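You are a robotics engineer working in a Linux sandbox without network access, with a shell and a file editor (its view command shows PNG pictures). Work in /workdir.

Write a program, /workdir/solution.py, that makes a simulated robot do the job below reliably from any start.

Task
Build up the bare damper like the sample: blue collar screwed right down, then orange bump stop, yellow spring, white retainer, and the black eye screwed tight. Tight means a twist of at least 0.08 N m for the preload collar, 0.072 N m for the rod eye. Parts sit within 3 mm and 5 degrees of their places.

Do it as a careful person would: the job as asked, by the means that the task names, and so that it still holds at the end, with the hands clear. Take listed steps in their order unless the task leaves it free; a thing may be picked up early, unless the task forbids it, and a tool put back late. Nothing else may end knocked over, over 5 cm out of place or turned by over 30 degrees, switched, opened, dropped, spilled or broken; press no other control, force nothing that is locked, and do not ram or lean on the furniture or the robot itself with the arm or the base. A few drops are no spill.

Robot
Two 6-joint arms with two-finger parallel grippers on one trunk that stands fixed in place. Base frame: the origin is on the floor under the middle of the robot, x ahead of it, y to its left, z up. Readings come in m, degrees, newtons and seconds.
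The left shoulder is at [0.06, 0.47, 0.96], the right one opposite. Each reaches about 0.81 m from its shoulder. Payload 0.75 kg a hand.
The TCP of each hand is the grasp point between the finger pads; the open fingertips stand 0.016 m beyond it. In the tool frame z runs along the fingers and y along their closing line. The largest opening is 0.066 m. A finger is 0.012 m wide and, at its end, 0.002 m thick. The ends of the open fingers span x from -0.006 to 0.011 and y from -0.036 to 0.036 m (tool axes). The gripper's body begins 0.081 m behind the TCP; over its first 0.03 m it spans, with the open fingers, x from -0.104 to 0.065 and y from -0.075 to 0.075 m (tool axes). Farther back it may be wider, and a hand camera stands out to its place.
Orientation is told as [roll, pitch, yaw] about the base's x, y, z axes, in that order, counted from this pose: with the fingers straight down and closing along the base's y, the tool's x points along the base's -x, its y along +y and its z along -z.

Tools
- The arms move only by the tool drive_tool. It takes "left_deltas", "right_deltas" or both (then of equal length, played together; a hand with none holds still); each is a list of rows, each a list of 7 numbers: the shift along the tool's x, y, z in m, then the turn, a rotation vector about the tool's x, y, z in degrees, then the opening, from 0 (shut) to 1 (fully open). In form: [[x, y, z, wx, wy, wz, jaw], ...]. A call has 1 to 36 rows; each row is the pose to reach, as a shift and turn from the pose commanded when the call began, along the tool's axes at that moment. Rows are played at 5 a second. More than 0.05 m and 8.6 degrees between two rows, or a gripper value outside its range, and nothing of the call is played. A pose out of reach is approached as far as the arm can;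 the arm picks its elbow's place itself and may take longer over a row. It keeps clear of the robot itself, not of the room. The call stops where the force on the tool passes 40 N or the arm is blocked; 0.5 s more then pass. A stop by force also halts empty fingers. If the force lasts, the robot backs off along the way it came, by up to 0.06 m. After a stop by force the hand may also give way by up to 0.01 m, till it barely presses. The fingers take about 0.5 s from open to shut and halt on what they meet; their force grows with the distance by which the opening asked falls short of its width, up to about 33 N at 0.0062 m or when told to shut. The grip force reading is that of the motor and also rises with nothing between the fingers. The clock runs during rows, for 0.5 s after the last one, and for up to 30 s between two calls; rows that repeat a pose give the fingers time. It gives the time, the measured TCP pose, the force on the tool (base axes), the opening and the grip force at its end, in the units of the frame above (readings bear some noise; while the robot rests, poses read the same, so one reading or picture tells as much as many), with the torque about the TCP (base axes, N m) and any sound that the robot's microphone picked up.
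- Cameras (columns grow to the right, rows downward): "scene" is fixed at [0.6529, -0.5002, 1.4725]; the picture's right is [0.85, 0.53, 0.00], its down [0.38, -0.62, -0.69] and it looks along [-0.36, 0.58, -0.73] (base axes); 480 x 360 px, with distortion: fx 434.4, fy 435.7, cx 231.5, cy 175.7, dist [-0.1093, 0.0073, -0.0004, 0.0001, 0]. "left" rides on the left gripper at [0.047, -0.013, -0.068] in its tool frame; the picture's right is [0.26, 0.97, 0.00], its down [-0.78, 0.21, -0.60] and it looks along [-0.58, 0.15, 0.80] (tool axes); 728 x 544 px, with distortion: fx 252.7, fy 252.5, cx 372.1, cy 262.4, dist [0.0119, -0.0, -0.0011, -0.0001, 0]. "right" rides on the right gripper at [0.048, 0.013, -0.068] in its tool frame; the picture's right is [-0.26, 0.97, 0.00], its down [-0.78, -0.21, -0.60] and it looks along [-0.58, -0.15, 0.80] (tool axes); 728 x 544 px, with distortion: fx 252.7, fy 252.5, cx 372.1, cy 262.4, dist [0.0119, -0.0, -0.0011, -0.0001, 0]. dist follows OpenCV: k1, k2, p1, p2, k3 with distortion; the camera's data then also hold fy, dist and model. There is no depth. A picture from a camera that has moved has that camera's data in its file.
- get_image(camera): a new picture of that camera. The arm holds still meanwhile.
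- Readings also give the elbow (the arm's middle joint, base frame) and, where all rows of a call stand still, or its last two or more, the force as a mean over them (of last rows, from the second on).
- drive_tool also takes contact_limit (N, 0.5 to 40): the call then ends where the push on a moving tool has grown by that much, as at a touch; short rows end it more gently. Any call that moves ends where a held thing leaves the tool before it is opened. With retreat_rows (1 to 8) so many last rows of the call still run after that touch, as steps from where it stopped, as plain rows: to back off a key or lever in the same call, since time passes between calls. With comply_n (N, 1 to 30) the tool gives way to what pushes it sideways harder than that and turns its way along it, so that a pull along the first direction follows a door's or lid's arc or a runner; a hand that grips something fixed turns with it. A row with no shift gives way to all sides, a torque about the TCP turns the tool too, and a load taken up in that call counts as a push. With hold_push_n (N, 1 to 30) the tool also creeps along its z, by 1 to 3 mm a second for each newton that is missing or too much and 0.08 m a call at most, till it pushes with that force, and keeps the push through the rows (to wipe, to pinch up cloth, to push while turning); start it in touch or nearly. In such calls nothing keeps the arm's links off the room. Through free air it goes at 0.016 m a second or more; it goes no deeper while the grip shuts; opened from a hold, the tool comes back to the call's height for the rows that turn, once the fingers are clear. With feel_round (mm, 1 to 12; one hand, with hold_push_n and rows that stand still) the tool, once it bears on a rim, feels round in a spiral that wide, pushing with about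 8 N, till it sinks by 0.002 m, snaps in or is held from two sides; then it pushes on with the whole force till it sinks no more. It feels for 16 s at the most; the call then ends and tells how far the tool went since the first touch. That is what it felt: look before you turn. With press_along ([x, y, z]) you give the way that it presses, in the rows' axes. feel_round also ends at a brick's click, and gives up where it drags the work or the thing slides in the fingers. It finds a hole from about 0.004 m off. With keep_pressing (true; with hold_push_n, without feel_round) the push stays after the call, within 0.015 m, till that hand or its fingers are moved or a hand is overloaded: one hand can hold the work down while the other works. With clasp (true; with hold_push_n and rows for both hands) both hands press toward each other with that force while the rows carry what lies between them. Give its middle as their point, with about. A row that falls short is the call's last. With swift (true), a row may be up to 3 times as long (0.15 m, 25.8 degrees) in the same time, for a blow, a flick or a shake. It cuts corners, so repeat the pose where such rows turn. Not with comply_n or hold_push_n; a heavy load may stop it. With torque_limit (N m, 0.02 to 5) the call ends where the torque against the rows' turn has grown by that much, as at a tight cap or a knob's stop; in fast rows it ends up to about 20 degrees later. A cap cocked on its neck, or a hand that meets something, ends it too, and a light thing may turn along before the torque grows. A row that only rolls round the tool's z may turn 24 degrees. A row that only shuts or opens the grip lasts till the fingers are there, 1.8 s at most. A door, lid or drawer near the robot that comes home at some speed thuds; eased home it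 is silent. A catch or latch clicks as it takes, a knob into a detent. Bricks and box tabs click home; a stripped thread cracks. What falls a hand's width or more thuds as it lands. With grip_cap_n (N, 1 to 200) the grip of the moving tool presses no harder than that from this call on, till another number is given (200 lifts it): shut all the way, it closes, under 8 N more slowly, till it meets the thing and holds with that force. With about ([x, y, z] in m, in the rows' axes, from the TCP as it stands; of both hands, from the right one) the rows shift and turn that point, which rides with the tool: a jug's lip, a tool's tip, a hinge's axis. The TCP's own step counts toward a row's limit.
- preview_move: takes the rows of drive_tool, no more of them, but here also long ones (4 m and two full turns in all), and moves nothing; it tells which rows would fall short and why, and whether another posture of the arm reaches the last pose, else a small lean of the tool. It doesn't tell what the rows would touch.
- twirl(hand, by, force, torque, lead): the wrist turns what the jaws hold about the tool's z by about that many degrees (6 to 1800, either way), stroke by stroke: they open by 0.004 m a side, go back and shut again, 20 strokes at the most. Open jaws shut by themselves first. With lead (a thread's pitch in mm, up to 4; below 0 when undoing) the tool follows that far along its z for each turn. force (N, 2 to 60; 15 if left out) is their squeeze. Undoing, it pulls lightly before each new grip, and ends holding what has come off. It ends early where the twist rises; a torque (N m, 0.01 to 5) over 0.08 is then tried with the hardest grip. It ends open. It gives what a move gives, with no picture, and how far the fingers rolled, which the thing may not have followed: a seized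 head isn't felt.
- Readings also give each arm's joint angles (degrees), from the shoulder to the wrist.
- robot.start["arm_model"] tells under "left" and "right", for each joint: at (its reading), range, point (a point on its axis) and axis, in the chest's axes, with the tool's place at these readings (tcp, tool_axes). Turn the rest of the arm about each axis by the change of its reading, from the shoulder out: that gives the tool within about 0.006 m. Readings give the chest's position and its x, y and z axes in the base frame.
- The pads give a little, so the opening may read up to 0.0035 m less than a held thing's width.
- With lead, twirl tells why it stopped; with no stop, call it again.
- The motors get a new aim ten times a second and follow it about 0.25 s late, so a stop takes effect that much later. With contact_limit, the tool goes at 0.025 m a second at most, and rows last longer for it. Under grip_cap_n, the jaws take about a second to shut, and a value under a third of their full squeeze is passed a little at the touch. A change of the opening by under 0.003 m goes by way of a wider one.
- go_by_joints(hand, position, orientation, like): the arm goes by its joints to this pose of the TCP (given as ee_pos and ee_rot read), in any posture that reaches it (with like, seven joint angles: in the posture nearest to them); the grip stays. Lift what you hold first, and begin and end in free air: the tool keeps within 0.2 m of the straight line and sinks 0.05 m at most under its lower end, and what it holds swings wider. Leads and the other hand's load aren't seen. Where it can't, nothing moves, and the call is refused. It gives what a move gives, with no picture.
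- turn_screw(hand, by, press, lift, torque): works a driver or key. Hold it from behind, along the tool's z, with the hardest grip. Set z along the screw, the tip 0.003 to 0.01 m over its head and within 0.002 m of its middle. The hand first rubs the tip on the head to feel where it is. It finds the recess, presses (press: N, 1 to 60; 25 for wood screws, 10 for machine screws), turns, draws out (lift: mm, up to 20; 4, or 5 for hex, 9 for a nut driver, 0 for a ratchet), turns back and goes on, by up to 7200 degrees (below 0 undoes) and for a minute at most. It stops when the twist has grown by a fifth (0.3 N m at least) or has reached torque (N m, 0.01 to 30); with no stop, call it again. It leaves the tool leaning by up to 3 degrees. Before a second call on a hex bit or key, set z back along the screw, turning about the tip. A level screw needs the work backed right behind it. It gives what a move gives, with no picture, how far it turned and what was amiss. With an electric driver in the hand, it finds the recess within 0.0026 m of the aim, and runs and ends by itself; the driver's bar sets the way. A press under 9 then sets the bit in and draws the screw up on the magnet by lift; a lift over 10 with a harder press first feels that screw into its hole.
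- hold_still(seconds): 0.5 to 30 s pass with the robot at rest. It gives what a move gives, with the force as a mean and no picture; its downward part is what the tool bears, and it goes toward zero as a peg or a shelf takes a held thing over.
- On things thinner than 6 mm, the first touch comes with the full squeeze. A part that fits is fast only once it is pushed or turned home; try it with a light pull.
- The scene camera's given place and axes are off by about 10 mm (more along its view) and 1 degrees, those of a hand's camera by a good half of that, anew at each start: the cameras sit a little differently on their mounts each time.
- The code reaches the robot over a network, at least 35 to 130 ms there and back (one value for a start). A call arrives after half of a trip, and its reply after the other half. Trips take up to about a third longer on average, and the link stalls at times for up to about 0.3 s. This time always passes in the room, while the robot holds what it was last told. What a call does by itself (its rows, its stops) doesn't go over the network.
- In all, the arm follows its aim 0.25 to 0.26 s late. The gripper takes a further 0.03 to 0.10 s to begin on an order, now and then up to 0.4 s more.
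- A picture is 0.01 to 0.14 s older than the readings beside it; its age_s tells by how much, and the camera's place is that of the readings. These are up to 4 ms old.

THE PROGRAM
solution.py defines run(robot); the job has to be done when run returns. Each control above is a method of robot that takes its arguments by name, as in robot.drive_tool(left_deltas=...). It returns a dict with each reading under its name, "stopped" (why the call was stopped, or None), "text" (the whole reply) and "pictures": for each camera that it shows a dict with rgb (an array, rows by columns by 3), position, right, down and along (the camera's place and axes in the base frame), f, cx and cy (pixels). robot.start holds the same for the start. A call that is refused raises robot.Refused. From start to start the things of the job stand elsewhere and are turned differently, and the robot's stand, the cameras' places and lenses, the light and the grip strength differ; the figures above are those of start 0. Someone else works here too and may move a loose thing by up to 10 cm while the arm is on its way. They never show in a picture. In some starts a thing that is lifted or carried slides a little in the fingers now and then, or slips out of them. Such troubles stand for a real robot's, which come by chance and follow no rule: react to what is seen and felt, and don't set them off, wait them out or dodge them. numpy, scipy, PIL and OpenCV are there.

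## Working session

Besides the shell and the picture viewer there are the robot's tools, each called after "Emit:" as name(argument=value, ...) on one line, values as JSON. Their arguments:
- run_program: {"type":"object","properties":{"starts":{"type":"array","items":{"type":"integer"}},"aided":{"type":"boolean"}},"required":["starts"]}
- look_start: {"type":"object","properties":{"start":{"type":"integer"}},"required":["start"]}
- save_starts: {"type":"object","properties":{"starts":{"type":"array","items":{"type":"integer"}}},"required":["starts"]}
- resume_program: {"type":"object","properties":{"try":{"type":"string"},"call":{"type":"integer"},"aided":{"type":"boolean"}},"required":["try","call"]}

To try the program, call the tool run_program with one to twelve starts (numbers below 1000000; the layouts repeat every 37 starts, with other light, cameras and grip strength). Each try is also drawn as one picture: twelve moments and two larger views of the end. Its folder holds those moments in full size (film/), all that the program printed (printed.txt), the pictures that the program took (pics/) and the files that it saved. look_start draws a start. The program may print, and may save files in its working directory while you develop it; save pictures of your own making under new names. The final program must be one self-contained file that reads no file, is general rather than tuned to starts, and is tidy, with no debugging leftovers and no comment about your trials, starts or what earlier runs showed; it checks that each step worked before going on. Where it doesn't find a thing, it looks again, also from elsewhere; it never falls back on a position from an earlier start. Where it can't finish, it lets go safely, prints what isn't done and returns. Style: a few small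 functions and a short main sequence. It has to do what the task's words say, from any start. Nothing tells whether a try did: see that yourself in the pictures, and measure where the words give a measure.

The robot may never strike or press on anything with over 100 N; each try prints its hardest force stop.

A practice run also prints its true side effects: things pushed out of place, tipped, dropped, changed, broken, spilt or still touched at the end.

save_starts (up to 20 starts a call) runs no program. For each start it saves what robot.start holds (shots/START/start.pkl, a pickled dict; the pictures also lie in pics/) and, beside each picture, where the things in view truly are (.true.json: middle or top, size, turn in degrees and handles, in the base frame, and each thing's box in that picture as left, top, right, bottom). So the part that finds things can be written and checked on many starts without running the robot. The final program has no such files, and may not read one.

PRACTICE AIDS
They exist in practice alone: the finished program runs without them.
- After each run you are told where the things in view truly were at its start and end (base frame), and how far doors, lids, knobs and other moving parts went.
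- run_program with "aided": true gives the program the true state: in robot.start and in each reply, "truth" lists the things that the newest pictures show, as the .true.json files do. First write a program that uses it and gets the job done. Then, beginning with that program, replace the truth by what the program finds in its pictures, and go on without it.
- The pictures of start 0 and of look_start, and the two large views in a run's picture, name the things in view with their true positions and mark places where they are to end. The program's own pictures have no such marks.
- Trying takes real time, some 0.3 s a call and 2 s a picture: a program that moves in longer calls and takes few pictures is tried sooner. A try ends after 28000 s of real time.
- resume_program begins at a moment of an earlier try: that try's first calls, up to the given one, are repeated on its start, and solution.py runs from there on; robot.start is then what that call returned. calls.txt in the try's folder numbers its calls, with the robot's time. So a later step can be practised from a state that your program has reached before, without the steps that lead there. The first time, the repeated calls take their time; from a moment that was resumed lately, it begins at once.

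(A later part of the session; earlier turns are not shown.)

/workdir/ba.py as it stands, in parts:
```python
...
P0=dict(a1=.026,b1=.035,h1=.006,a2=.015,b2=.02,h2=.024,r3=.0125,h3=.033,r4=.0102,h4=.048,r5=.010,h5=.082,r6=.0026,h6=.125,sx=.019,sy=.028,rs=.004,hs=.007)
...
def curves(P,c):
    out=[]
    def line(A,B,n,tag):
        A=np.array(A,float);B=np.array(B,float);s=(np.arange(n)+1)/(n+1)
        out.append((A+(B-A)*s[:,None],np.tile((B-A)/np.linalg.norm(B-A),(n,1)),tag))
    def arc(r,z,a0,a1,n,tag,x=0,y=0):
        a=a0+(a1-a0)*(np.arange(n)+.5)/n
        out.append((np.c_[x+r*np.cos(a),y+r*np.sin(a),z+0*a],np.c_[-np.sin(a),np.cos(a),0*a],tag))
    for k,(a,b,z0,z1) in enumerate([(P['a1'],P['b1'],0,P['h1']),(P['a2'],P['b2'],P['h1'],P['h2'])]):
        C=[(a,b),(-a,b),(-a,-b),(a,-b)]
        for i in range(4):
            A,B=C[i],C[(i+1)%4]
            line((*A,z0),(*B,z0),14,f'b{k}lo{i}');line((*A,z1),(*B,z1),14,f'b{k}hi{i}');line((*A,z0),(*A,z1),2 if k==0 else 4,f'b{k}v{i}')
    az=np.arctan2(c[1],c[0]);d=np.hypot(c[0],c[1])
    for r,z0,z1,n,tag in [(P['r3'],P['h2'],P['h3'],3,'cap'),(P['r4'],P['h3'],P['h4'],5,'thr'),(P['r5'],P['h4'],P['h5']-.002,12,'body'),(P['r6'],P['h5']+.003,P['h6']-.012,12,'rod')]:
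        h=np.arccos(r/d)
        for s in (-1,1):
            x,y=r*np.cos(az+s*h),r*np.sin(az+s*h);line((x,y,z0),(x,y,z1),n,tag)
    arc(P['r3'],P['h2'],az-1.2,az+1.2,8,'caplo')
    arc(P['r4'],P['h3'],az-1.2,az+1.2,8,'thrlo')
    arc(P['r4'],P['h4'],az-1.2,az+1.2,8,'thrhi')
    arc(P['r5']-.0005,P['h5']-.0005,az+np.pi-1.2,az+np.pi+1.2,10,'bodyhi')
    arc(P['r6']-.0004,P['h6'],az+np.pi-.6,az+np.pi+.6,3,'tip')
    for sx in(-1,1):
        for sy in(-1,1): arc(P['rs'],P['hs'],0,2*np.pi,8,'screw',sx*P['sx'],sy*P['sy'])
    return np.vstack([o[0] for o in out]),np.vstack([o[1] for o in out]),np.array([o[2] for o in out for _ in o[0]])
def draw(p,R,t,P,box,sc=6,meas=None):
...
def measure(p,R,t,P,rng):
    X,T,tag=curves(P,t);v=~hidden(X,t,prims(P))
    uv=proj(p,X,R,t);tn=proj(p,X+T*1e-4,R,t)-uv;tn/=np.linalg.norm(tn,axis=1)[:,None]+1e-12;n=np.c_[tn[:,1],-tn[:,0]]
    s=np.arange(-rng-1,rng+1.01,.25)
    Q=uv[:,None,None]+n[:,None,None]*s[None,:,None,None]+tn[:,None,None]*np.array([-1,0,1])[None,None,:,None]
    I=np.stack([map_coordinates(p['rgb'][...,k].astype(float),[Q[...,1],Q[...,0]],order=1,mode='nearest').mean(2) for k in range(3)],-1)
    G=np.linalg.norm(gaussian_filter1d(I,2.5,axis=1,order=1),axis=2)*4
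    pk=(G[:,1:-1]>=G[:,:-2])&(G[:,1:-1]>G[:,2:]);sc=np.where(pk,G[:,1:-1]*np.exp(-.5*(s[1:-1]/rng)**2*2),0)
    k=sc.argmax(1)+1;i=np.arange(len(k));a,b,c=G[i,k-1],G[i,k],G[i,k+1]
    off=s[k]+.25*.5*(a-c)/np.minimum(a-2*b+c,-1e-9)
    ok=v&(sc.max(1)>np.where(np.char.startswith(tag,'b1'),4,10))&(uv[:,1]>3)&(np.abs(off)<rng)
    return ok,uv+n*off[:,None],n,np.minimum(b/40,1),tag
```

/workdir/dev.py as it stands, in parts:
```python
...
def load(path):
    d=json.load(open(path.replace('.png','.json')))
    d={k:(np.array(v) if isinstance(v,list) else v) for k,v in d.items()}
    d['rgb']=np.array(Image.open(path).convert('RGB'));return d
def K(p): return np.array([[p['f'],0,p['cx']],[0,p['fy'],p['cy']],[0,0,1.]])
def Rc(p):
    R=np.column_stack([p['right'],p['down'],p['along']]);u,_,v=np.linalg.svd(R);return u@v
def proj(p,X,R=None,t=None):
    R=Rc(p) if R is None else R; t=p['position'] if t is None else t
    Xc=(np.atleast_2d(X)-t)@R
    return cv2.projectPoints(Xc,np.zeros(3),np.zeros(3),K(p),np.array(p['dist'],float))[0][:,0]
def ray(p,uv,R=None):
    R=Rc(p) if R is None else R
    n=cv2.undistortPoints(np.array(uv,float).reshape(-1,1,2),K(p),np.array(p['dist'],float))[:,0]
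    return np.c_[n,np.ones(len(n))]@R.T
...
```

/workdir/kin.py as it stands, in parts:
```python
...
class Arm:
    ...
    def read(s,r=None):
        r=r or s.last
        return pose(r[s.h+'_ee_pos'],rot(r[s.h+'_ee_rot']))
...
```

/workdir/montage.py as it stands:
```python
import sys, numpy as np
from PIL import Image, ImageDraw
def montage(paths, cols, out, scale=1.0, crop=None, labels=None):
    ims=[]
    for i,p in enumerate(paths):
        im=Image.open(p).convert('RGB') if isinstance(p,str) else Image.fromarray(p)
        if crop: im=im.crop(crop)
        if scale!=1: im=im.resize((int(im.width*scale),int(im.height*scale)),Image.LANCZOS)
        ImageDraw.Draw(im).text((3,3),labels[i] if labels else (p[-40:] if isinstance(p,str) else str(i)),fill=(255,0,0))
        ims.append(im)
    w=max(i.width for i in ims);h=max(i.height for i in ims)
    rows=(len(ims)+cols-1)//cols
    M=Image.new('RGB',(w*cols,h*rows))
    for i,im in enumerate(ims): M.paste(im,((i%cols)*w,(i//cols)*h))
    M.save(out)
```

Emit:
run_program(starts=[0,37])

```text
start 0: the program ran to its end; ended at 145 s after 159 calls; force stops 0; side effects: none; picture: runs/006_start0/film.png
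truly, at the start (base frame, m): bump stop middle [0.316, 0.022, 0.756], turned -69.0 degrees; coil spring middle [0.354, 0.153, 0.787], turned -109.0 degrees; spring retainer middle [0.524, -0.143, 0.754], turned -100.0 degrees; preload collar middle [0.384, 0.054, 0.754], turned -77.0 degrees; rod eye middle [0.415, -0.05, 0.765], turned 19.0 degrees; wheel nut middle [0.442, 0.216, 0.78], turned -75.0 degrees; wheel nut middle [0.41, 0.247, 0.78], turned -25.0 degrees; hub carrier middle [0.445, 0.216, 0.766], turned -75.0 degrees; hub carrier middle [0.411, 0.25, 0.766], turned -25.0 degrees; model shock absorber middle [0.482, 0.178, 0.757], turned -45.0 degrees; model shock absorber middle [0.507, 0.153, 0.757], turned -45.0 degrees; shock absorber rod middle [0.5, 0.196, 0.757], slid to -0.0 (shut 0.0, open 0.011); tester switch middle [0.516, 0.247, 0.78], slid to 0.0 (shut 0.0, open 0.01); shock absorber rod middle [0.525, 0.171, 0.757], slid to -0.0 (shut 0.0, open 0.011); tester knob middle [0.541, 0.265, 0.782], turned to 45.0 degrees (shut 0.0, open 135.0); drive shaft middle [0.402, 0.345, 0.753], turned -49.0 degrees
truly, at the end (base frame, m): bump stop middle [0.316, 0.022, 0.756], turned -69.0 degrees; coil spring middle [0.354, 0.153, 0.787], turned -109.0 degrees; spring retainer middle [0.524, -0.143, 0.754], turned -100.0 degrees; preload collar middle [0.384, 0.054, 0.754], turned -77.0 degrees; rod eye middle [0.415, -0.05, 0.765], turned 19.0 degrees; wheel nut middle [0.41, 0.247, 0.78], turned -25.0 degrees; drive shaft middle [0.402, 0.345, 0.753], turned -49.0 degrees; hub carrier middle [0.411, 0.25, 0.766], turned -25.0 degrees; drive shaft middle [0.417, 0.361, 0.753], turned -39.0 degrees; hub carrier middle [0.445, 0.216, 0.766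], turned -75.0 degrees; model rear wing middle [0.488, 0.417, 0.781], turned 39.0 degrees; tester switch middle [0.516, 0.247, 0.78], slid to 0.0 (shut 0.0, open 0.01); tester knob middle [0.541, 0.265, 0.782], turned to 45.0 degrees (shut 0.0, open 135.0); model shock absorber middle [0.482, 0.178, 0.757], turned -45.0 degrees; shock absorber rod middle [0.5, 0.196, 0.757], slid to -0.0 (shut 0.0, open 0.011); nine volt battery middle [0.564, 0.311, 0.778], turned -45.0 degrees
truly, parts that move: shock absorber rod slides from 0 (shut) to 11 (open) mm: -0 at the start, -0 to -0 on the way, -0 at the end; tester switch slides from 0 (shut) to 10 (open) mm: 0 at the start, 0 to 0 on the way, 0 at the end; tester knob turns from 0 (shut) to 135 (open) degrees: 45 at the start, 45 to 45 on the way, 45 at the end; servo arm turns from -70 (shut) to 70 (open) degrees: 20 at the start, 20 to 20 on the way, 20 at the end

start 37: the program ran to its end; ended at 144 s after 159 calls; force stops 0; side effects: none; picture: runs/006_start37/film.png
truly, at the start (base frame, m): bump stop middle [0.316, 0.022, 0.756], turned -69.0 degrees; coil spring middle [0.354, 0.153, 0.787], turned -109.0 degrees; spring retainer middle [0.524, -0.143, 0.754], turned -100.0 degrees; preload collar middle [0.384, 0.054, 0.754], turned -77.0 degrees; rod eye middle [0.415, -0.05, 0.765], turned 19.0 degrees; wheel nut middle [0.41, 0.247, 0.78], turned -25.0 degrees; wheel nut middle [0.442, 0.216, 0.78], turned -75.0 degrees; hub carrier middle [0.411, 0.25, 0.766], turned -25.0 degrees; hub carrier middle [0.445, 0.216, 0.766], turned -75.0 degrees; tester switch middle [0.516, 0.247, 0.78], slid to 0.0 (shut 0.0, open 0.01); model shock absorber middle [0.482, 0.178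, 0.757], turned -45.0 degrees; shock absorber rod middle [0.5, 0.196, 0.757], slid to -0.0 (shut 0.0, open 0.011); tester knob middle [0.541, 0.265, 0.782], turned to 45.0 degrees (shut 0.0, open 135.0); model shock absorber middle [0.507, 0.153, 0.757], turned -45.0 degrees; shock absorber rod middle [0.525, 0.171, 0.757], slid to -0.0 (shut 0.0, open 0.011); drive shaft middle [0.402, 0.345, 0.753], turned -49.0 degrees
truly, at the end (base frame, m): bump stop middle [0.316, 0.022, 0.756], turned -69.0 degrees; coil spring middle [0.354, 0.153, 0.787], turned -109.0 degrees; spring retainer middle [0.524, -0.143, 0.754], turned -100.0 degrees; preload collar middle [0.384, 0.054, 0.754], turned -77.0 degrees; rod eye middle [0.415, -0.05, 0.765], turned 19.0 degrees; wheel nut middle [0.41, 0.247, 0.78], turned -25.0 degrees; drive shaft middle [0.402, 0.345, 0.753], turned -49.0 degrees; hub carrier middle [0.411, 0.25, 0.766], turned -25.0 degrees; drive shaft middle [0.417, 0.361, 0.753], turned -39.0 degrees; hub carrier middle [0.445, 0.216, 0.766], turned -75.0 degrees; model rear wing middle [0.488, 0.417, 0.781], turned 39.0 degrees; tester switch middle [0.516, 0.247, 0.78], slid to 0.0 (shut 0.0, open 0.01); tester knob middle [0.541, 0.265, 0.782], turned to 45.0 degrees (shut 0.0, open 135.0); model shock absorber middle [0.482, 0.178, 0.757], turned -45.0 degrees; shock absorber rod middle [0.5, 0.196, 0.757], slid to -0.0 (shut 0.0, open 0.011); nine volt battery middle [0.564, 0.311, 0.778], turned -45.0 degrees
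truly, parts that move: tester switch slides from 0 (shut) to 10 (open) mm: 0 at the start, 0 to 0 on the way, 0 at the end; shock absorber rod slides from 0 (shut) to 11 (open) mm: -0 at the start, -0 to -0 on the way, -0 at the end; tester knob turns from 0 (shut) to 135 (open) degrees: 45 at the start, 45 to 45 on the way, 45 at the end; servo arm turns from -70 (shut) to 70 (open) degrees: 20 at the start, 20 to 20 on the way, 20 at the end
```

```bash
cd /workdir; cat > sfm.py <<'E'
from dev import *
from scipy.optimize import least_squares
from scipy.sparse import lil_matrix, coo_matrix, diags, eye
from scipy.sparse.linalg import spsolve
import sys
def rv(w): return Rot.from_rotvec(w).as_matrix()
def norm_pts(p,uv): return cv2.undistortPoints(np.array(uv,float).reshape(-1,1,2),K(p),np.array(p['dist'],float))[:,0]
def sfm(pics,hands,verbose=True,near=None):
    masks={}
    for h in set(hands):
        g=np.array([p['rgb'].mean(2) for p,k in zip(pics,hands) if k==h])
        masks[h]=cv2.erode((np.percentile(g,85,axis=0)>130).astype(np.uint8),np.ones((13,13)))
    sift=cv2.SIFT_create(1500,contrastThreshold=0.02,enable_precise_upscale=True)
    F=[]
    for p,h in zip(pics,hands):
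        k,d=sift.detectAndCompute(cv2.cvtColor(p['rgb'],cv2.COLOR_RGB2GRAY),masks[h])
        F.append((norm_pts(p,[x.pt for x in k]),d,np.array([x.size for x in k])))
    bf=cv2.BFMatcher();par={}
    def find(a):
        while par.setdefault(a,a)!=a:
            par[a]=par[par[a]];a=par[a]
        return a
    n=len(pics)
    for i in range(n):
        cs=np.array([pics[i]['along']@p['along'] for p in pics])
        for j in np.argsort(-cs)[1:13]:
            m=[a for a,b in bf.knnMatch(F[i][1],F[j][1],k=2) if a.distance<.7*b.distance]
            if len(m)<15: continue
            a=np.array([x.queryIdx for x in m]);b=np.array([x.trainIdx for x in m])
            E,inl=cv2.findEssentialMat(F[i][0][a],F[j][0][b],np.eye(3),cv2.RANSAC,.999,1/250)
            if inl is None or inl.sum()<12: continue
            for x,y in zip(a[inl[:,0]>0],b[inl[:,0]>0]): par[find((i,x))]=find((j,y))
    tr={}
    for a in list(par): tr.setdefault(find(a),[]).append(a)
    tr=[t for t in tr.values() if len(t)>=3 and len({a[0] for a in t})==len(t)]
    R=np.array([Rc(p) for p in pics]);t=np.array([p['position'] for p in pics]);R0=R.copy();t0=t.copy()
    X=[];ci=[];pi=[];ob=[];sz=[]
    for T in tr:
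        A=np.zeros((3,3));b=np.zeros(3);ds=[]
        for i,k in T:
            d=R[i]@np.r_[F[i][0][k],1];d/=np.linalg.norm(d);M=np.eye(3)-np.outer(d,d);A+=M;b+=M@t[i];ds.append(d)
        g=t[T[0][0]]+ds[0]*.5
        x=np.linalg.solve(A+np.eye(3)*2e-3,b+2e-3*g)
        if min((x-t[i])@R[i][:,2] for i,k in T)<.06: x=g
        if min((x-t[i])@R[i][:,2] for i,k in T)<.06: continue
        for i,k in T: ci.append(i);pi.append(len(X));ob.append(F[i][0][k]);sz.append(F[i][2][k])
        X.append(x)
    X=np.array(X);ci=np.array(ci);pi=np.array(pi);ob=np.array(ob);sz=np.array(sz)
    for it in range(45):
        Xc=np.einsum('ni,nij->nj',X[pi]-t[ci],R[ci]);z=np.maximum(Xc[:,2:],.02);u=Xc[:,:2]/z
        r=(u-ob)*252;e=np.linalg.norm(r,axis=1);s=max(.25,8*.8**it)*np.maximum(1,sz/4)
        w=1/np.sqrt(1+(e/s)**2)/s*(Xc[:,2]>.03)
        if it>25: w=w*(e<4*s)
        Jc=np.zeros((len(ci),2,3));Jc[:,0,0]=Jc[:,1,1]=1;Jc[:,:,2]=-u;Jc*=(252/z*w[:,None])[...,None]
        JX=np.einsum('nij,nkj->nik',Jc,R[ci]);Jw=np.cross(JX,(X[pi]-t[ci])[:,None])
        J=np.concatenate([Jw,-JX,JX],2)
        cols=np.concatenate([ci[:,None]*6+np.arange(6),6*n+pi[:,None]*3+np.arange(3)],1)
        rows=np.arange(len(ci)*2).reshape(-1,2)
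        Js=coo_matrix((J.ravel(),(np.repeat(rows.ravel(),9),np.repeat(cols[:,None],2,1).ravel())),shape=(2*len(ci),6*n+3*len(X))).tocsr()
        pw=np.r_[np.tile([1/.1]*3+[1/.02]*3,n),np.full(3*len(X),3.)]**2
        pr=np.r_[np.c_[Rot.from_matrix(R@R0.transpose(0,2,1)).as_rotvec(),t-t0].ravel(),np.zeros(3*len(X))]
        H=(Js.T@Js+diags(pw)).tocsc();g=Js.T@(r*w[:,None]).ravel()+pw*pr
        Hcc=H[:6*n,:6*n].toarray();Hcp=H[:6*n,6*n:];Hpp=H[6*n:,6*n:].tobsr((3,3));Hpp.data=np.linalg.inv(Hpp.data)
        S=Hcp@Hpp
        dc=-np.linalg.solve(Hcc-(S@Hcp.T).toarray(),g[:6*n]-S@g[6*n:]);dp=-Hpp@(g[6*n:]+Hcp.T@dc)
        dc=dc.reshape(n,6);R=Rot.from_rotvec(dc[:,:3]).as_matrix()@R;t=t+dc[:,3:];X=X+dp.reshape(-1,3)
    if verbose: print(len(X),'pts; median err',np.median(e),'inl',(e<1).mean(),'obs/cam',np.bincount(ci[e<1],minlength=n))
    return R,t,X,np.bincount(ci[e<1],minlength=n)
def views(log,h):
    out=[];last=None
    for l in log:
        if l[0]=='move': last=l
        elif l[1]!='jaw': out.append((l[2],h,last))
    return out
if __name__=='__main__':
    run=sys.argv[1]
    start,*logs=pickle.load(open(f'runs/{run}/log.pkl','rb'))
    V=[v for l,h in zip(logs,['right','left']) for v in views(l,h)]
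    R,t,X,c=sfm([v[0] for v in V],[v[1] for v in V])
    pickle.dump((V,R,t,X,c),open(f'runs/{run}/sfm.pkl','wb'))
    for v,Ri,ti in list(zip(V,R,t))[::3]:
        print(v[1],np.degrees(Rot.from_matrix(Ri@Rc(v[0]).T).as_rotvec()).round(2),((ti-v[0]['position'])*1000).round(1))
E
time python3 sfm.py 006_start0; time python3 sfm.py 006_start37 | head -2
```

```text
3267 pts; median err 0.23429760044416287 inl 0.8458485303582922 obs/cam [329 245 349 300 183 263 223 264 188 157 229 221 225 187 327 268 290 275 272 165 264 368 227 134 443 374 190 263 168 201 201 235 241 139 183  98 219 120 402 364 200 171 433 338  78 343  77 415 117
 324 294 448  54 316 127 238  47  91 365 291 514 371 112  58 154]
right [-1.05  0.02 -0.06] [6.1 8.5 1. ]
right [-2.11  0.45 -0.31] [-0.4  2.2  1.6]
right [-2.18  1.08 -0.06] [-1.1  0.7  1.9]
right [-2.79  1.14  0.06] [-1.3 -4.3  2. ]
right [-2.61  0.35 -0.44] [-1.3  1.2  2.3]
right [-1.16  0.1  -0.04] [ 4.9  8.7 -0.5]
right [-1.91  0.67  0.16] [-1.   0.4  1.3]
right [-1.79  0.19 -0.4 ] [3.9 7.4 2.5]
right [-1.54  0.09 -0.38] [6.4 7.8 1.6]
right [-2.11  0.26 -0.32] [ 2.8  7.2 -0.1]
right [-0.68  2.03  1.72] [-7.4  0.2  0.3]
right [-1.18  1.19  0.8 ] [-3.9  2.9 -1.5]
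right [-2.26  0.14 -0.4 ] [0.8 3.9 2.2]
left [ 2.62 -1.62  0.23] [ 0.  -3.   0.8]
left [ 2.61 -1.54  0.18] [-0.8 -6.4  0. ]
left [ 2.95 -1.22  0.67] [-1.  -7.4 -4.2]
left [ 2.98 -1.04  1.01] [ 0.2 -0.5 -0.1]
left [ 2.73 -1.38  0.5 ] [-0.8 -8.8 -1.5]
left [ 3.01 -1.06  0.48] [ 2.9  2.  -1.7]
left [ 3.16 -0.76  0.6 ] [ 2.2  2.8 -3. ]
left [ 2.52 -1.57  0.02] [-0.2 -6.6 -0.1]
left [ 3.06 -1.01 -0.48] [-0.7  0.1 -3.7]
3025 pts; median err 0.2514552205113812 inl 0.8436069986541049 obs/cam [308 198 328 327 185 246 203 256 176 131 220 242 255 221 312 297 289 260 292 135 237 364 218 111 382 349 228 244 196 199 213 233 220 178 188 134 242 108 425 362 183 175 419 340  82 280  71 397  91
 335 302 351  76 377 117 280  66  97 373 274 508 376 130  81 177]
real	0m37.094s
user	0m41.725s
sys	0m1.008s

real	0m30.762s
user	0m34.161s
sys	0m1.368s
```

```bash
cd /workdir; cat > /tmp/a.py <<'E'
import sys;sys.path.insert(0,'/workdir')
from ba import *
from montage import *
run=sys.argv[1]
V,R,t,X,c=pickle.load(open(f'runs/{run}/sfm.pkl','rb'))
P=dict(P0,h2=.026,h3=.036,h4=.054,h5=.088,h6=.132,b2=.018)
keys=list(P)
x=np.r_[0,0,np.pi/4,.477,-.004,.75]
def cam(x,i):
    Rs=rv(x[:3]);return Rs.T@R[i],Rs.T@(t[i]-x[3:6])
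idx=[i for i in range(len(V)) if c[i]>70]
for it,rng in enumerate([12,8,5,3,3,2,2,1.5,1.5]):
    M={}
    for i in idx:
        ok,uv,n,w,tag=measure(V[i][0],*cam(x,i),P,rng)
        if it<3: ok&=np.char.startswith(tag,'b0')|(tag=='body')|(tag=='rod')
        ok&=~np.char.startswith(tag,'b1lo')
        if ok.sum()>30: M[i]=(ok,uv,n,w,tag)
    def res(y):
        Q=dict(zip(keys,y[6:])) if len(y)>6 else P
        o=[]
        for i,(ok,uv,n,w,tag) in M.items():
            Rr,tt=cam(y,i);Xs=curves(Q,tt)[0][ok]
            o.append((((proj(V[i][0],Xs,Rr,tt)-uv[ok])*n[ok]).sum(1))*w[ok])
        return np.concatenate(o)
    y=x if it<3 else np.r_[x,[P[k] for k in keys]]
    r=least_squares(res,y,loss='cauchy',f_scale=rng/5,x_scale=.001,max_nfev=8)
    x=r.x[:6]
    if it>=3: P=dict(zip(keys,r.x[6:]))
    print(it,np.median(np.abs(r.fun)),np.degrees(x[:3]),x[3:])
print({k:round(float(v)*1000,2) for k,v in P.items()})
pickle.dump((x,P),open(f'runs/{run}/stand.pkl','wb'))
montage([draw(V[i][0],*cam(x,i),P,None,4) for i in [30,31,33,34,5]],5,'view/m1.png')
E
time python3 /tmp/a.py 006_start0
```

```text
0 1.8891218645574932 [ 0.2135  3.2039 45.3168] [ 0.4757 -0.0088  0.743 ]
1 0.9114804984654601 [ 0.4573  3.7239 46.3623] [ 0.475  -0.0091  0.7419]
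2 0.6543934143699851 [ 0.5115  3.8826 46.5233] [ 0.4748 -0.0091  0.7419]
3 0.39289862039091594 [ 0.2568  3.0458 46.5967] [ 0.4765 -0.0089  0.7425]
4 0.33985592322170466 [ 0.1648  2.9847 46.5974] [ 0.4773 -0.0089  0.7433]
5 0.26595438337300203 [-0.0548  2.119  46.4889] [ 0.4781 -0.0087  0.7433]
6 0.26061244515477333 [-0.1149  1.751  46.4964] [ 0.4785 -0.0086  0.7443]
7 0.26722421292773846 [-0.3344  1.5336 46.4443] [ 0.4786 -0.0086  0.7451]
8 0.27994894446162993 [-0.601   1.1426 46.434 ] [ 0.4786 -0.0086  0.746 ]
{'a1': 29.28, 'b1': 37.8, 'h1': -0.0, 'a2': 14.78, 'b2': 19.36, 'h2': 21.22, 'r3': 7.21, 'h3': 33.7, 'r4': 11.21, 'h4': 51.78, 'r5': 10.4, 'h5': -249.31, 'r6': 2.83, 'h6': 131.31, 'sx': 20.64, 'sy': 29.04, 'rs': 3.81, 'hs': 4.77}
real	1m3.719s
user	1m9.397s
sys	0m0.265s
```

View /workdir/view/m1.png

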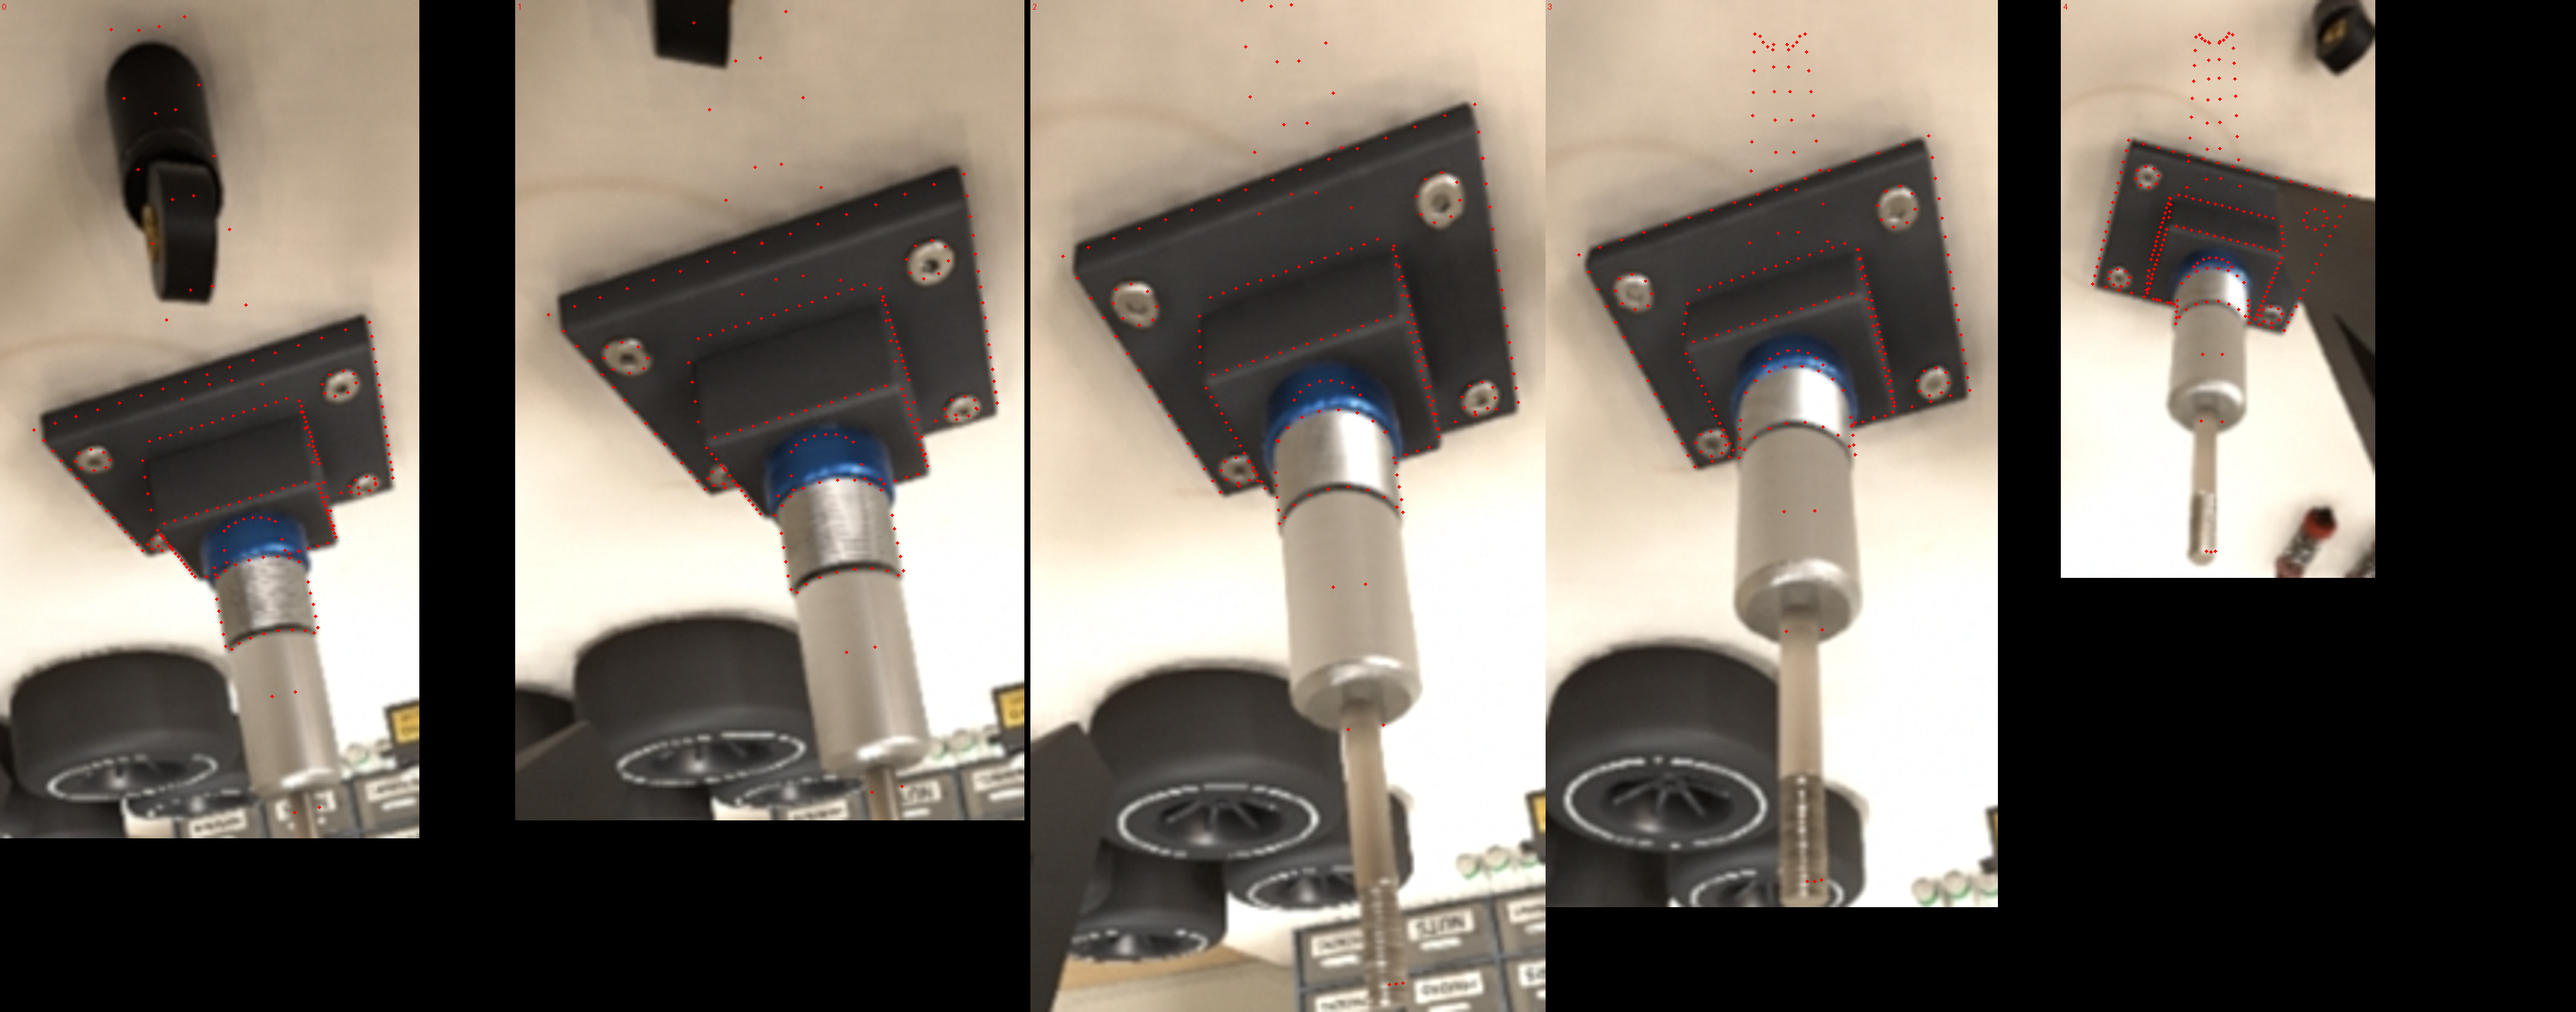

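```bash
cd /workdir; python3 - <<'E'
import re
s=open('ba.py').read()
s=s.replace("""            line((*A,z0),(*B,z0),14,f'b{k}lo{i}');line((*A,z1),(*B,z1),14,f'b{k}hi{i}');line((*A,z0),(*A,z1),2 if k==0 else 4,f'b{k}v{i}')""",
"""            nrm=np.array([(0,1),(-1,0),(0,-1),(1,0)]);fr=lambda j:(c[:2]-C[j%4])@nrm[j%4]>0
            if k==0:
                z=z0 if fr(i) else z1;line((*A,z),(*B,z),16,f'b0s{i}');line((*A,z0),(*A,z1),2,f'b0v{i}' if fr(i)!=fr(i-1) else 'skip')
            else:
                line((*A,z1),(*B,z1),10,f'b1hi{i}' if not fr(i) else 'skip')""")
s=s.replace("ok=v&(sc","ok=v&(tag!='skip')&(sc").replace("np.where(np.char.startswith(tag,'b1'),4,10)","10")
open('ba.py','w').write(s)
s=open('/tmp/a.py').read()
s=s.replace("P=dict(P0,h2=.026,h3=.036,h4=.054,h5=.088,h6=.132,b2=.018)","P=dict(P0,a1=.028,b1=.036,h2=.025,h3=.036,h4=.054,h5=.091,h6=.137,b2=.018,r3=.013,r4=.011,r5=.0104,r6=.0028,sx=.0206,sy=.029);P1=dict(P)")
s=s.replace("x=np.r_[0,0,np.pi/4,.477,-.004,.75]","x=np.r_[-.012,.015,np.radians(46.4),.4786,-.0086,.7445]").replace("[12,8,5,3,3,2,2,1.5,1.5]","[6,4,3,4,3,2,2,1.5,1.5]")
s=s.replace("        return np.concatenate(o)","        if len(y)>6: o.append((y[6:]-[P1[k] for k in keys])*200)\n        return np.concatenate(o)")
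s=s.replace("for i in [30,31,33,34,5]],5","for i in [30,33,34]],3")
open('fitstand.py','w').write(s)
E
python3 fitstand.py 006_start37 | tail -2; python3 fitstand.py 006_start0 | tail -2
cat > /tmp/b.py <<'E'
import sys;sys.path.insert(0,'/workdir')
from ba import *
for run in ['006_start0','006_start37']:
    V,R,t,X,c=pickle.load(open(f'runs/{run}/sfm.pkl','rb'));x,P=pickle.load(open(f'runs/{run}/stand.pkl','rb'))
    Rs=rv(x[:3]);Xs=(X-x[3:6])@Rs
    # tester knob, loose parts via colour blobs
    out={}
    for name,tr in [('collar',[0.384, 0.054, 0.7545]),('stop',[0.316, 0.022, 0.756]),('spring',[0.354, 0.153, 0.787]),('switch',[0.516, 0.247, 0.781])]:
        A=np.zeros((3,3));b=np.zeros(3);L=[]
        for v,Ri,ti,ci in zip(V,R,t,c):
            if ci<70: continue
            p=v[0];g=x[3:6]+Rs@(rv([0,0,-np.pi/4])@(np.array(tr)-[.477,-.004,.75])*1.03)
            if (g-ti)@Ri[:,2]<.05: continue
            u=proj(p,g,Ri,ti)[0]
            h=cv2.cvtColor(p['rgb'],cv2.COLOR_RGB2HSV).astype(int)
            m={'collar':(abs(h[...,0]-105)<12)&(h[...,1]>100),'stop':(abs(h[...,0]-8)<6)&(h[...,1]>170),'spring':(abs(h[...,0]-22)<6)&(h[...,1]>150),'switch':((h[...,0]<5)|(h[...,0]>175))&(h[...,1]>170)}[name].astype(np.uint8)
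            n,lab,st,ce=cv2.connectedComponentsWithStats(m)
            for k in range(1,n):
                if st[k,4]>15 and np.linalg.norm(ce[k]-u)<15 and 2<st[k,0] and 2<st[k,1] and st[k,0]+st[k,2]<726:
                    hull=cv2.convexHull(np.argwhere(lab==k)[:,::-1].astype(np.int32));M=cv2.moments(hull)
                    if M['m00']>0: L.append((ti,ray(p,[(M['m10']/M['m00'],M['m01']/M['m00'])],Ri)[0]))
        if len(L)<3: continue
        f=lambda y:np.concatenate([np.cross(y-a,d/np.linalg.norm(d)) for a,d in L])
        y=least_squares(f,g,loss='cauchy',f_scale=.0005).x;out[name]=((y-x[3:6])@Rs,np.array(tr));print(name,len(L),out[name][0],np.median(np.abs(f(y))))
    ks=list(out)
    for i in ks:
        for j in ks:
            if i<j: print(i,j,np.linalg.norm(out[i][0]-out[j][0])/np.linalg.norm(out[i][1]-out[j][1]))
E
python3 /tmp/b.py
```

```text
8 0.20646536046526004 [-0.7278  2.2661 46.1622] [ 0.4732 -0.0111  0.7405]
{'a1': 28.45, 'b1': 36.7, 'h1': 6.95, 'a2': 7.26, 'b2': 11.74, 'h2': 37.08, 'r3': 11.45, 'h3': 37.03, 'r4': 11.44, 'h4': 55.17, 'r5': 10.56, 'h5': 91.0, 'r6': 2.88, 'h6': 137.58, 'sx': 20.66, 'sy': 28.98, 'rs': 3.99, 'hs': 8.42}
8 0.2191271462058194 [ 0.0866  1.8436 46.4963] [ 0.4784 -0.0084  0.7425]
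{'a1': 28.64, 'b1': 36.96, 'h1': 6.81, 'a2': 9.64, 'b2': 12.51, 'h2': 36.72, 'r3': 11.2, 'h3': 36.79, 'r4': 11.28, 'h4': 53.76, 'r5': 10.65, 'h5': 91.0, 'r6': 2.96, 'h6': 137.77, 'sx': 20.69, 'sy': 29.14, 'rs': 3.86, 'hs': 8.28}
collar 39 [-0.0263  0.1109  0.0035] 0.00023864078532666658
stop 18 [-0.0997  0.1368  0.0057] 9.257407685001225e-05
spring 17 [0.0269 0.2073 0.0281] 0.0009141297310772054
switch 12 [0.2113 0.1554 0.0313] 5.955411330391125e-05
collar stop 1.0358181771700634
collar spring 1.040383698804308
collar switch 1.0343618445398721
stop switch 1.0351324802330768
spring stop 1.0484165321276773
spring switch 1.0226182470131497
collar 34 [-0.0263  0.1107  0.0035] 0.0001671105038830124
stop 17 [-0.0994  0.1368  0.0058] 7.41738263499575e-05
spring 15 [0.0197 0.1981 0.0433] 0.0023046311594344046
switch 12 [0.2117 0.1548 0.0306] 0.00010688948813550314
collar stop 1.0330931464061746
collar spring 0.9820638453586192
collar switch 1.034961413665918
stop switch 1.0348890054874655
spring stop 0.9949239357381207
spring switch 1.052255502635025
```

View /workdir/view/m1.png

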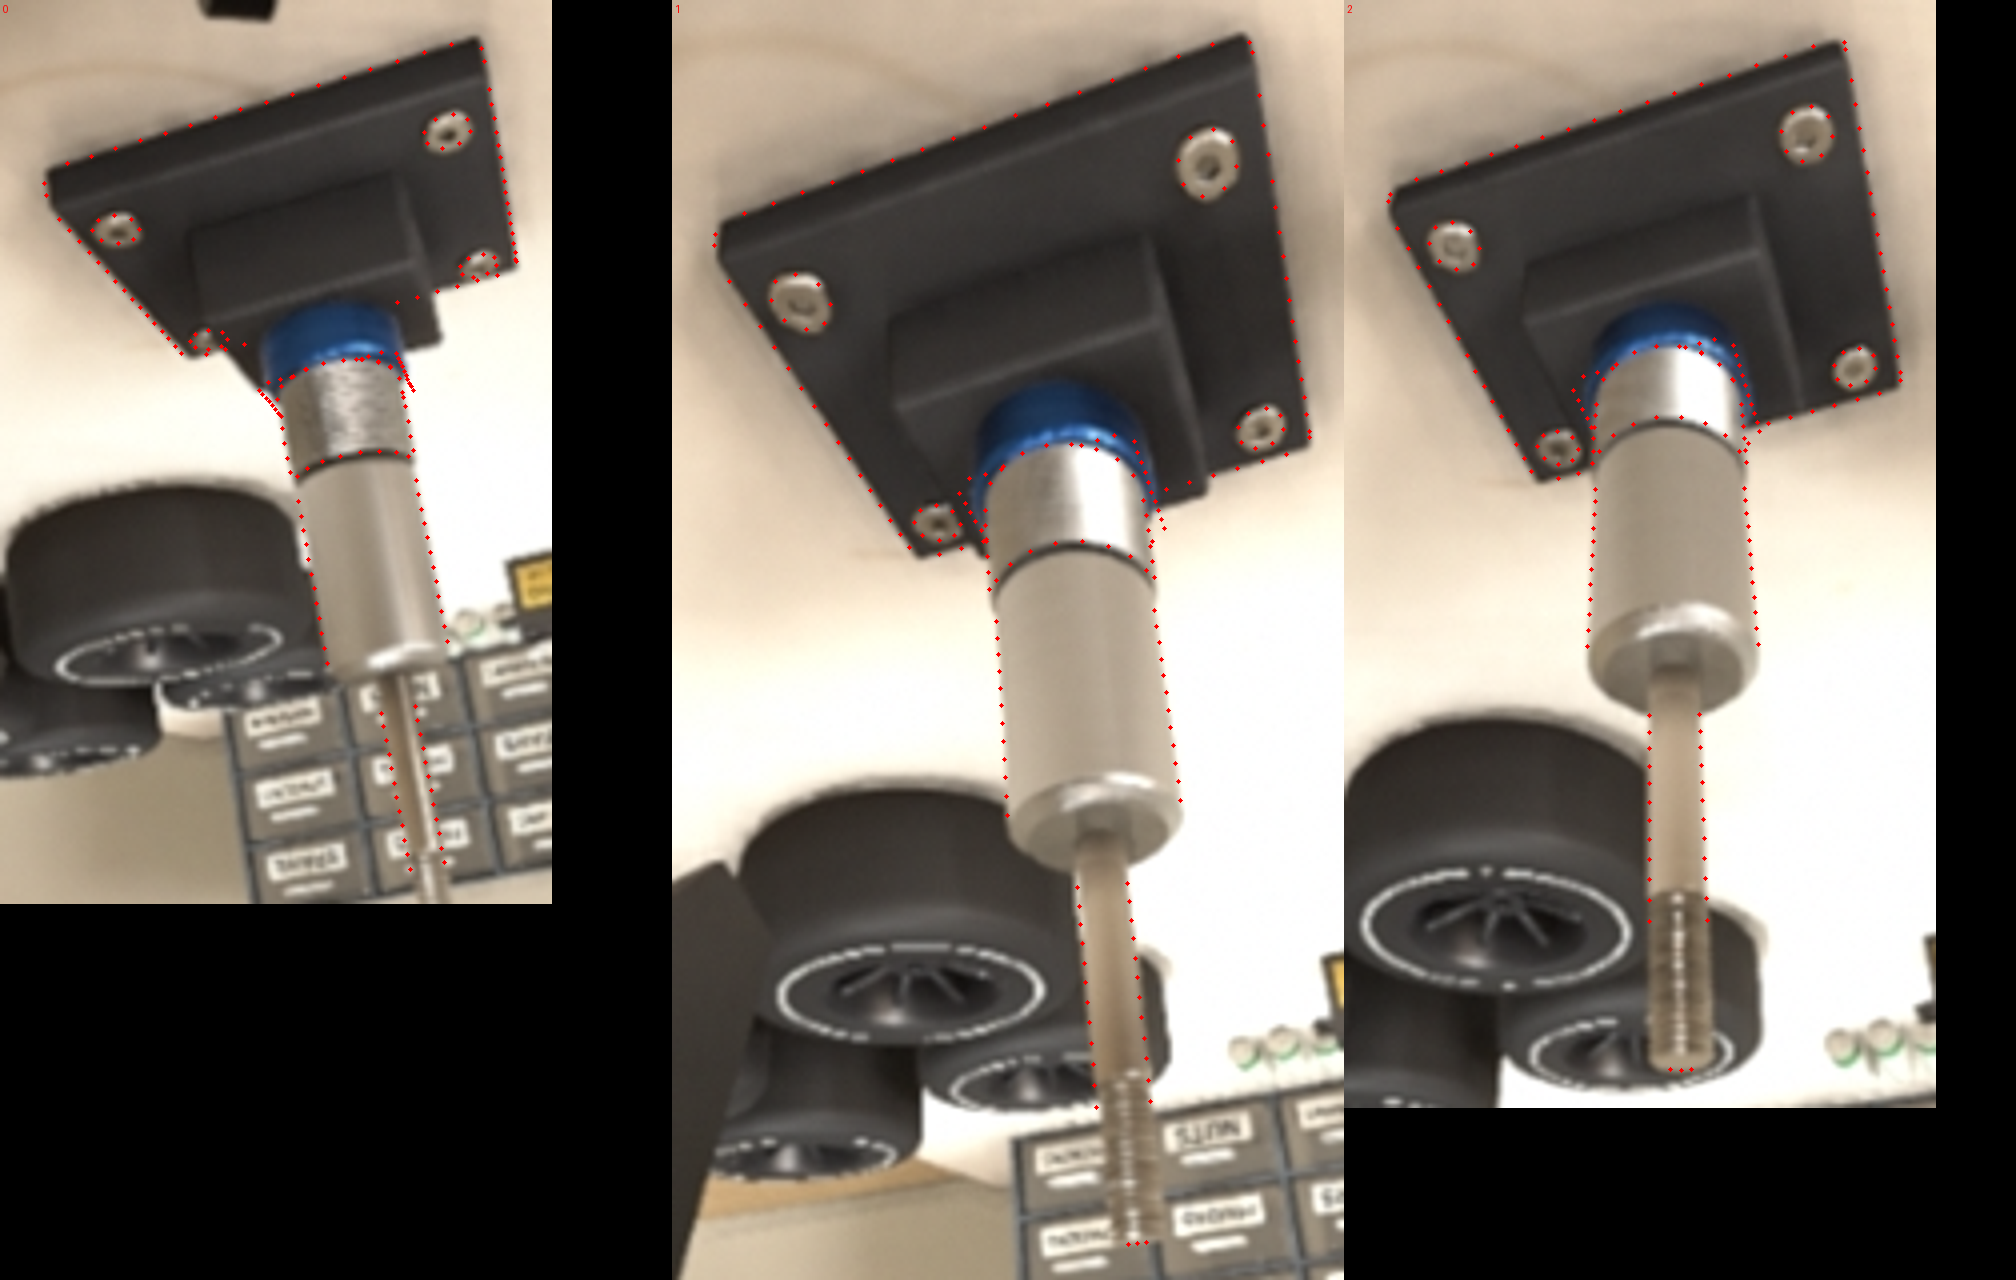

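```bash
cd /workdir; cat > /tmp/c.py <<'E'
import sys;sys.path.insert(0,'/workdir')
from ba import *
from montage import *
from scipy.ndimage import map_coordinates
run='006_start0'
V,R,t,X,c=pickle.load(open(f'runs/{run}/sfm.pkl','rb'));x,P=pickle.load(open(f'runs/{run}/stand.pkl','rb'))
Rs=rv(x[:3]);R=Rs.T@R;t=(t-x[3:6])@Rs/1.035
def ortho(i,O,U,W,ur,wr,res=8):
    u=np.arange(ur[0],ur[1],1/res);w=np.arange(wr[1],wr[0],-1/res);uu,ww=np.meshgrid(u,w)
    Xs=(np.array(O)+uu[...,None]*np.array(U)+ww[...,None]*np.array(W)).reshape(-1,3)/1000
    uv=proj(V[i][0],Xs,R[i],t[i]).reshape(*uu.shape,2).astype(np.float32)
    im=cv2.remap(V[i][0]['rgb'],uv[...,0],uv[...,1],cv2.INTER_CUBIC);im=(255*(im/255)**.6).astype(np.uint8)
    for k in range(int(wr[0]),int(wr[1])):
        y=int((wr[1]-k)*res);L=30 if k%10==0 else 15 if k%5==0 else 6
        cv2.line(im,(0,y),(L,y),(255,0,0),1)
        if k%10==0: cv2.putText(im,str(k),(32,y+4),0,.4,(255,0,0));im[y:y+1,::6]=(255,0,0)
    for k in range(int(ur[0]),int(ur[1])):
        xx=int((k-ur[0])*res);cv2.line(im,(xx,0),(xx,20 if k%5==0 else 6),(255,0,0),1)
        if k%10==0: im[::6,xx]=(255,0,0)
    return im
ims=[]
for i in [32,30]:
    a=np.arctan2(t[i][1],t[i][0]);print(t[i])
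    ims.append(ortho(i,(0,0,0),(np.sin(a),-np.cos(a),0),(0,0,1),(-20,20),(15,140)))
ims.append(ortho(32,(-14,0,0),(0,1,0),(0,0,1),(-22,22),(0,100)))
ims.append(ortho(34,(-14,0,0),(0,1,0),(0,0,1),(-22,22),(0,100)))
ims.append(ortho(32,(-28,0,0),(0,1,0),(0,0,1),(0,40),(-5,100)))
montage(ims,5,'view/m1.png')
E
python3 /tmp/c.py
```

```text
[-0.1313  0.0293  0.1159]
[-0.1643  0.0295  0.1158]
```

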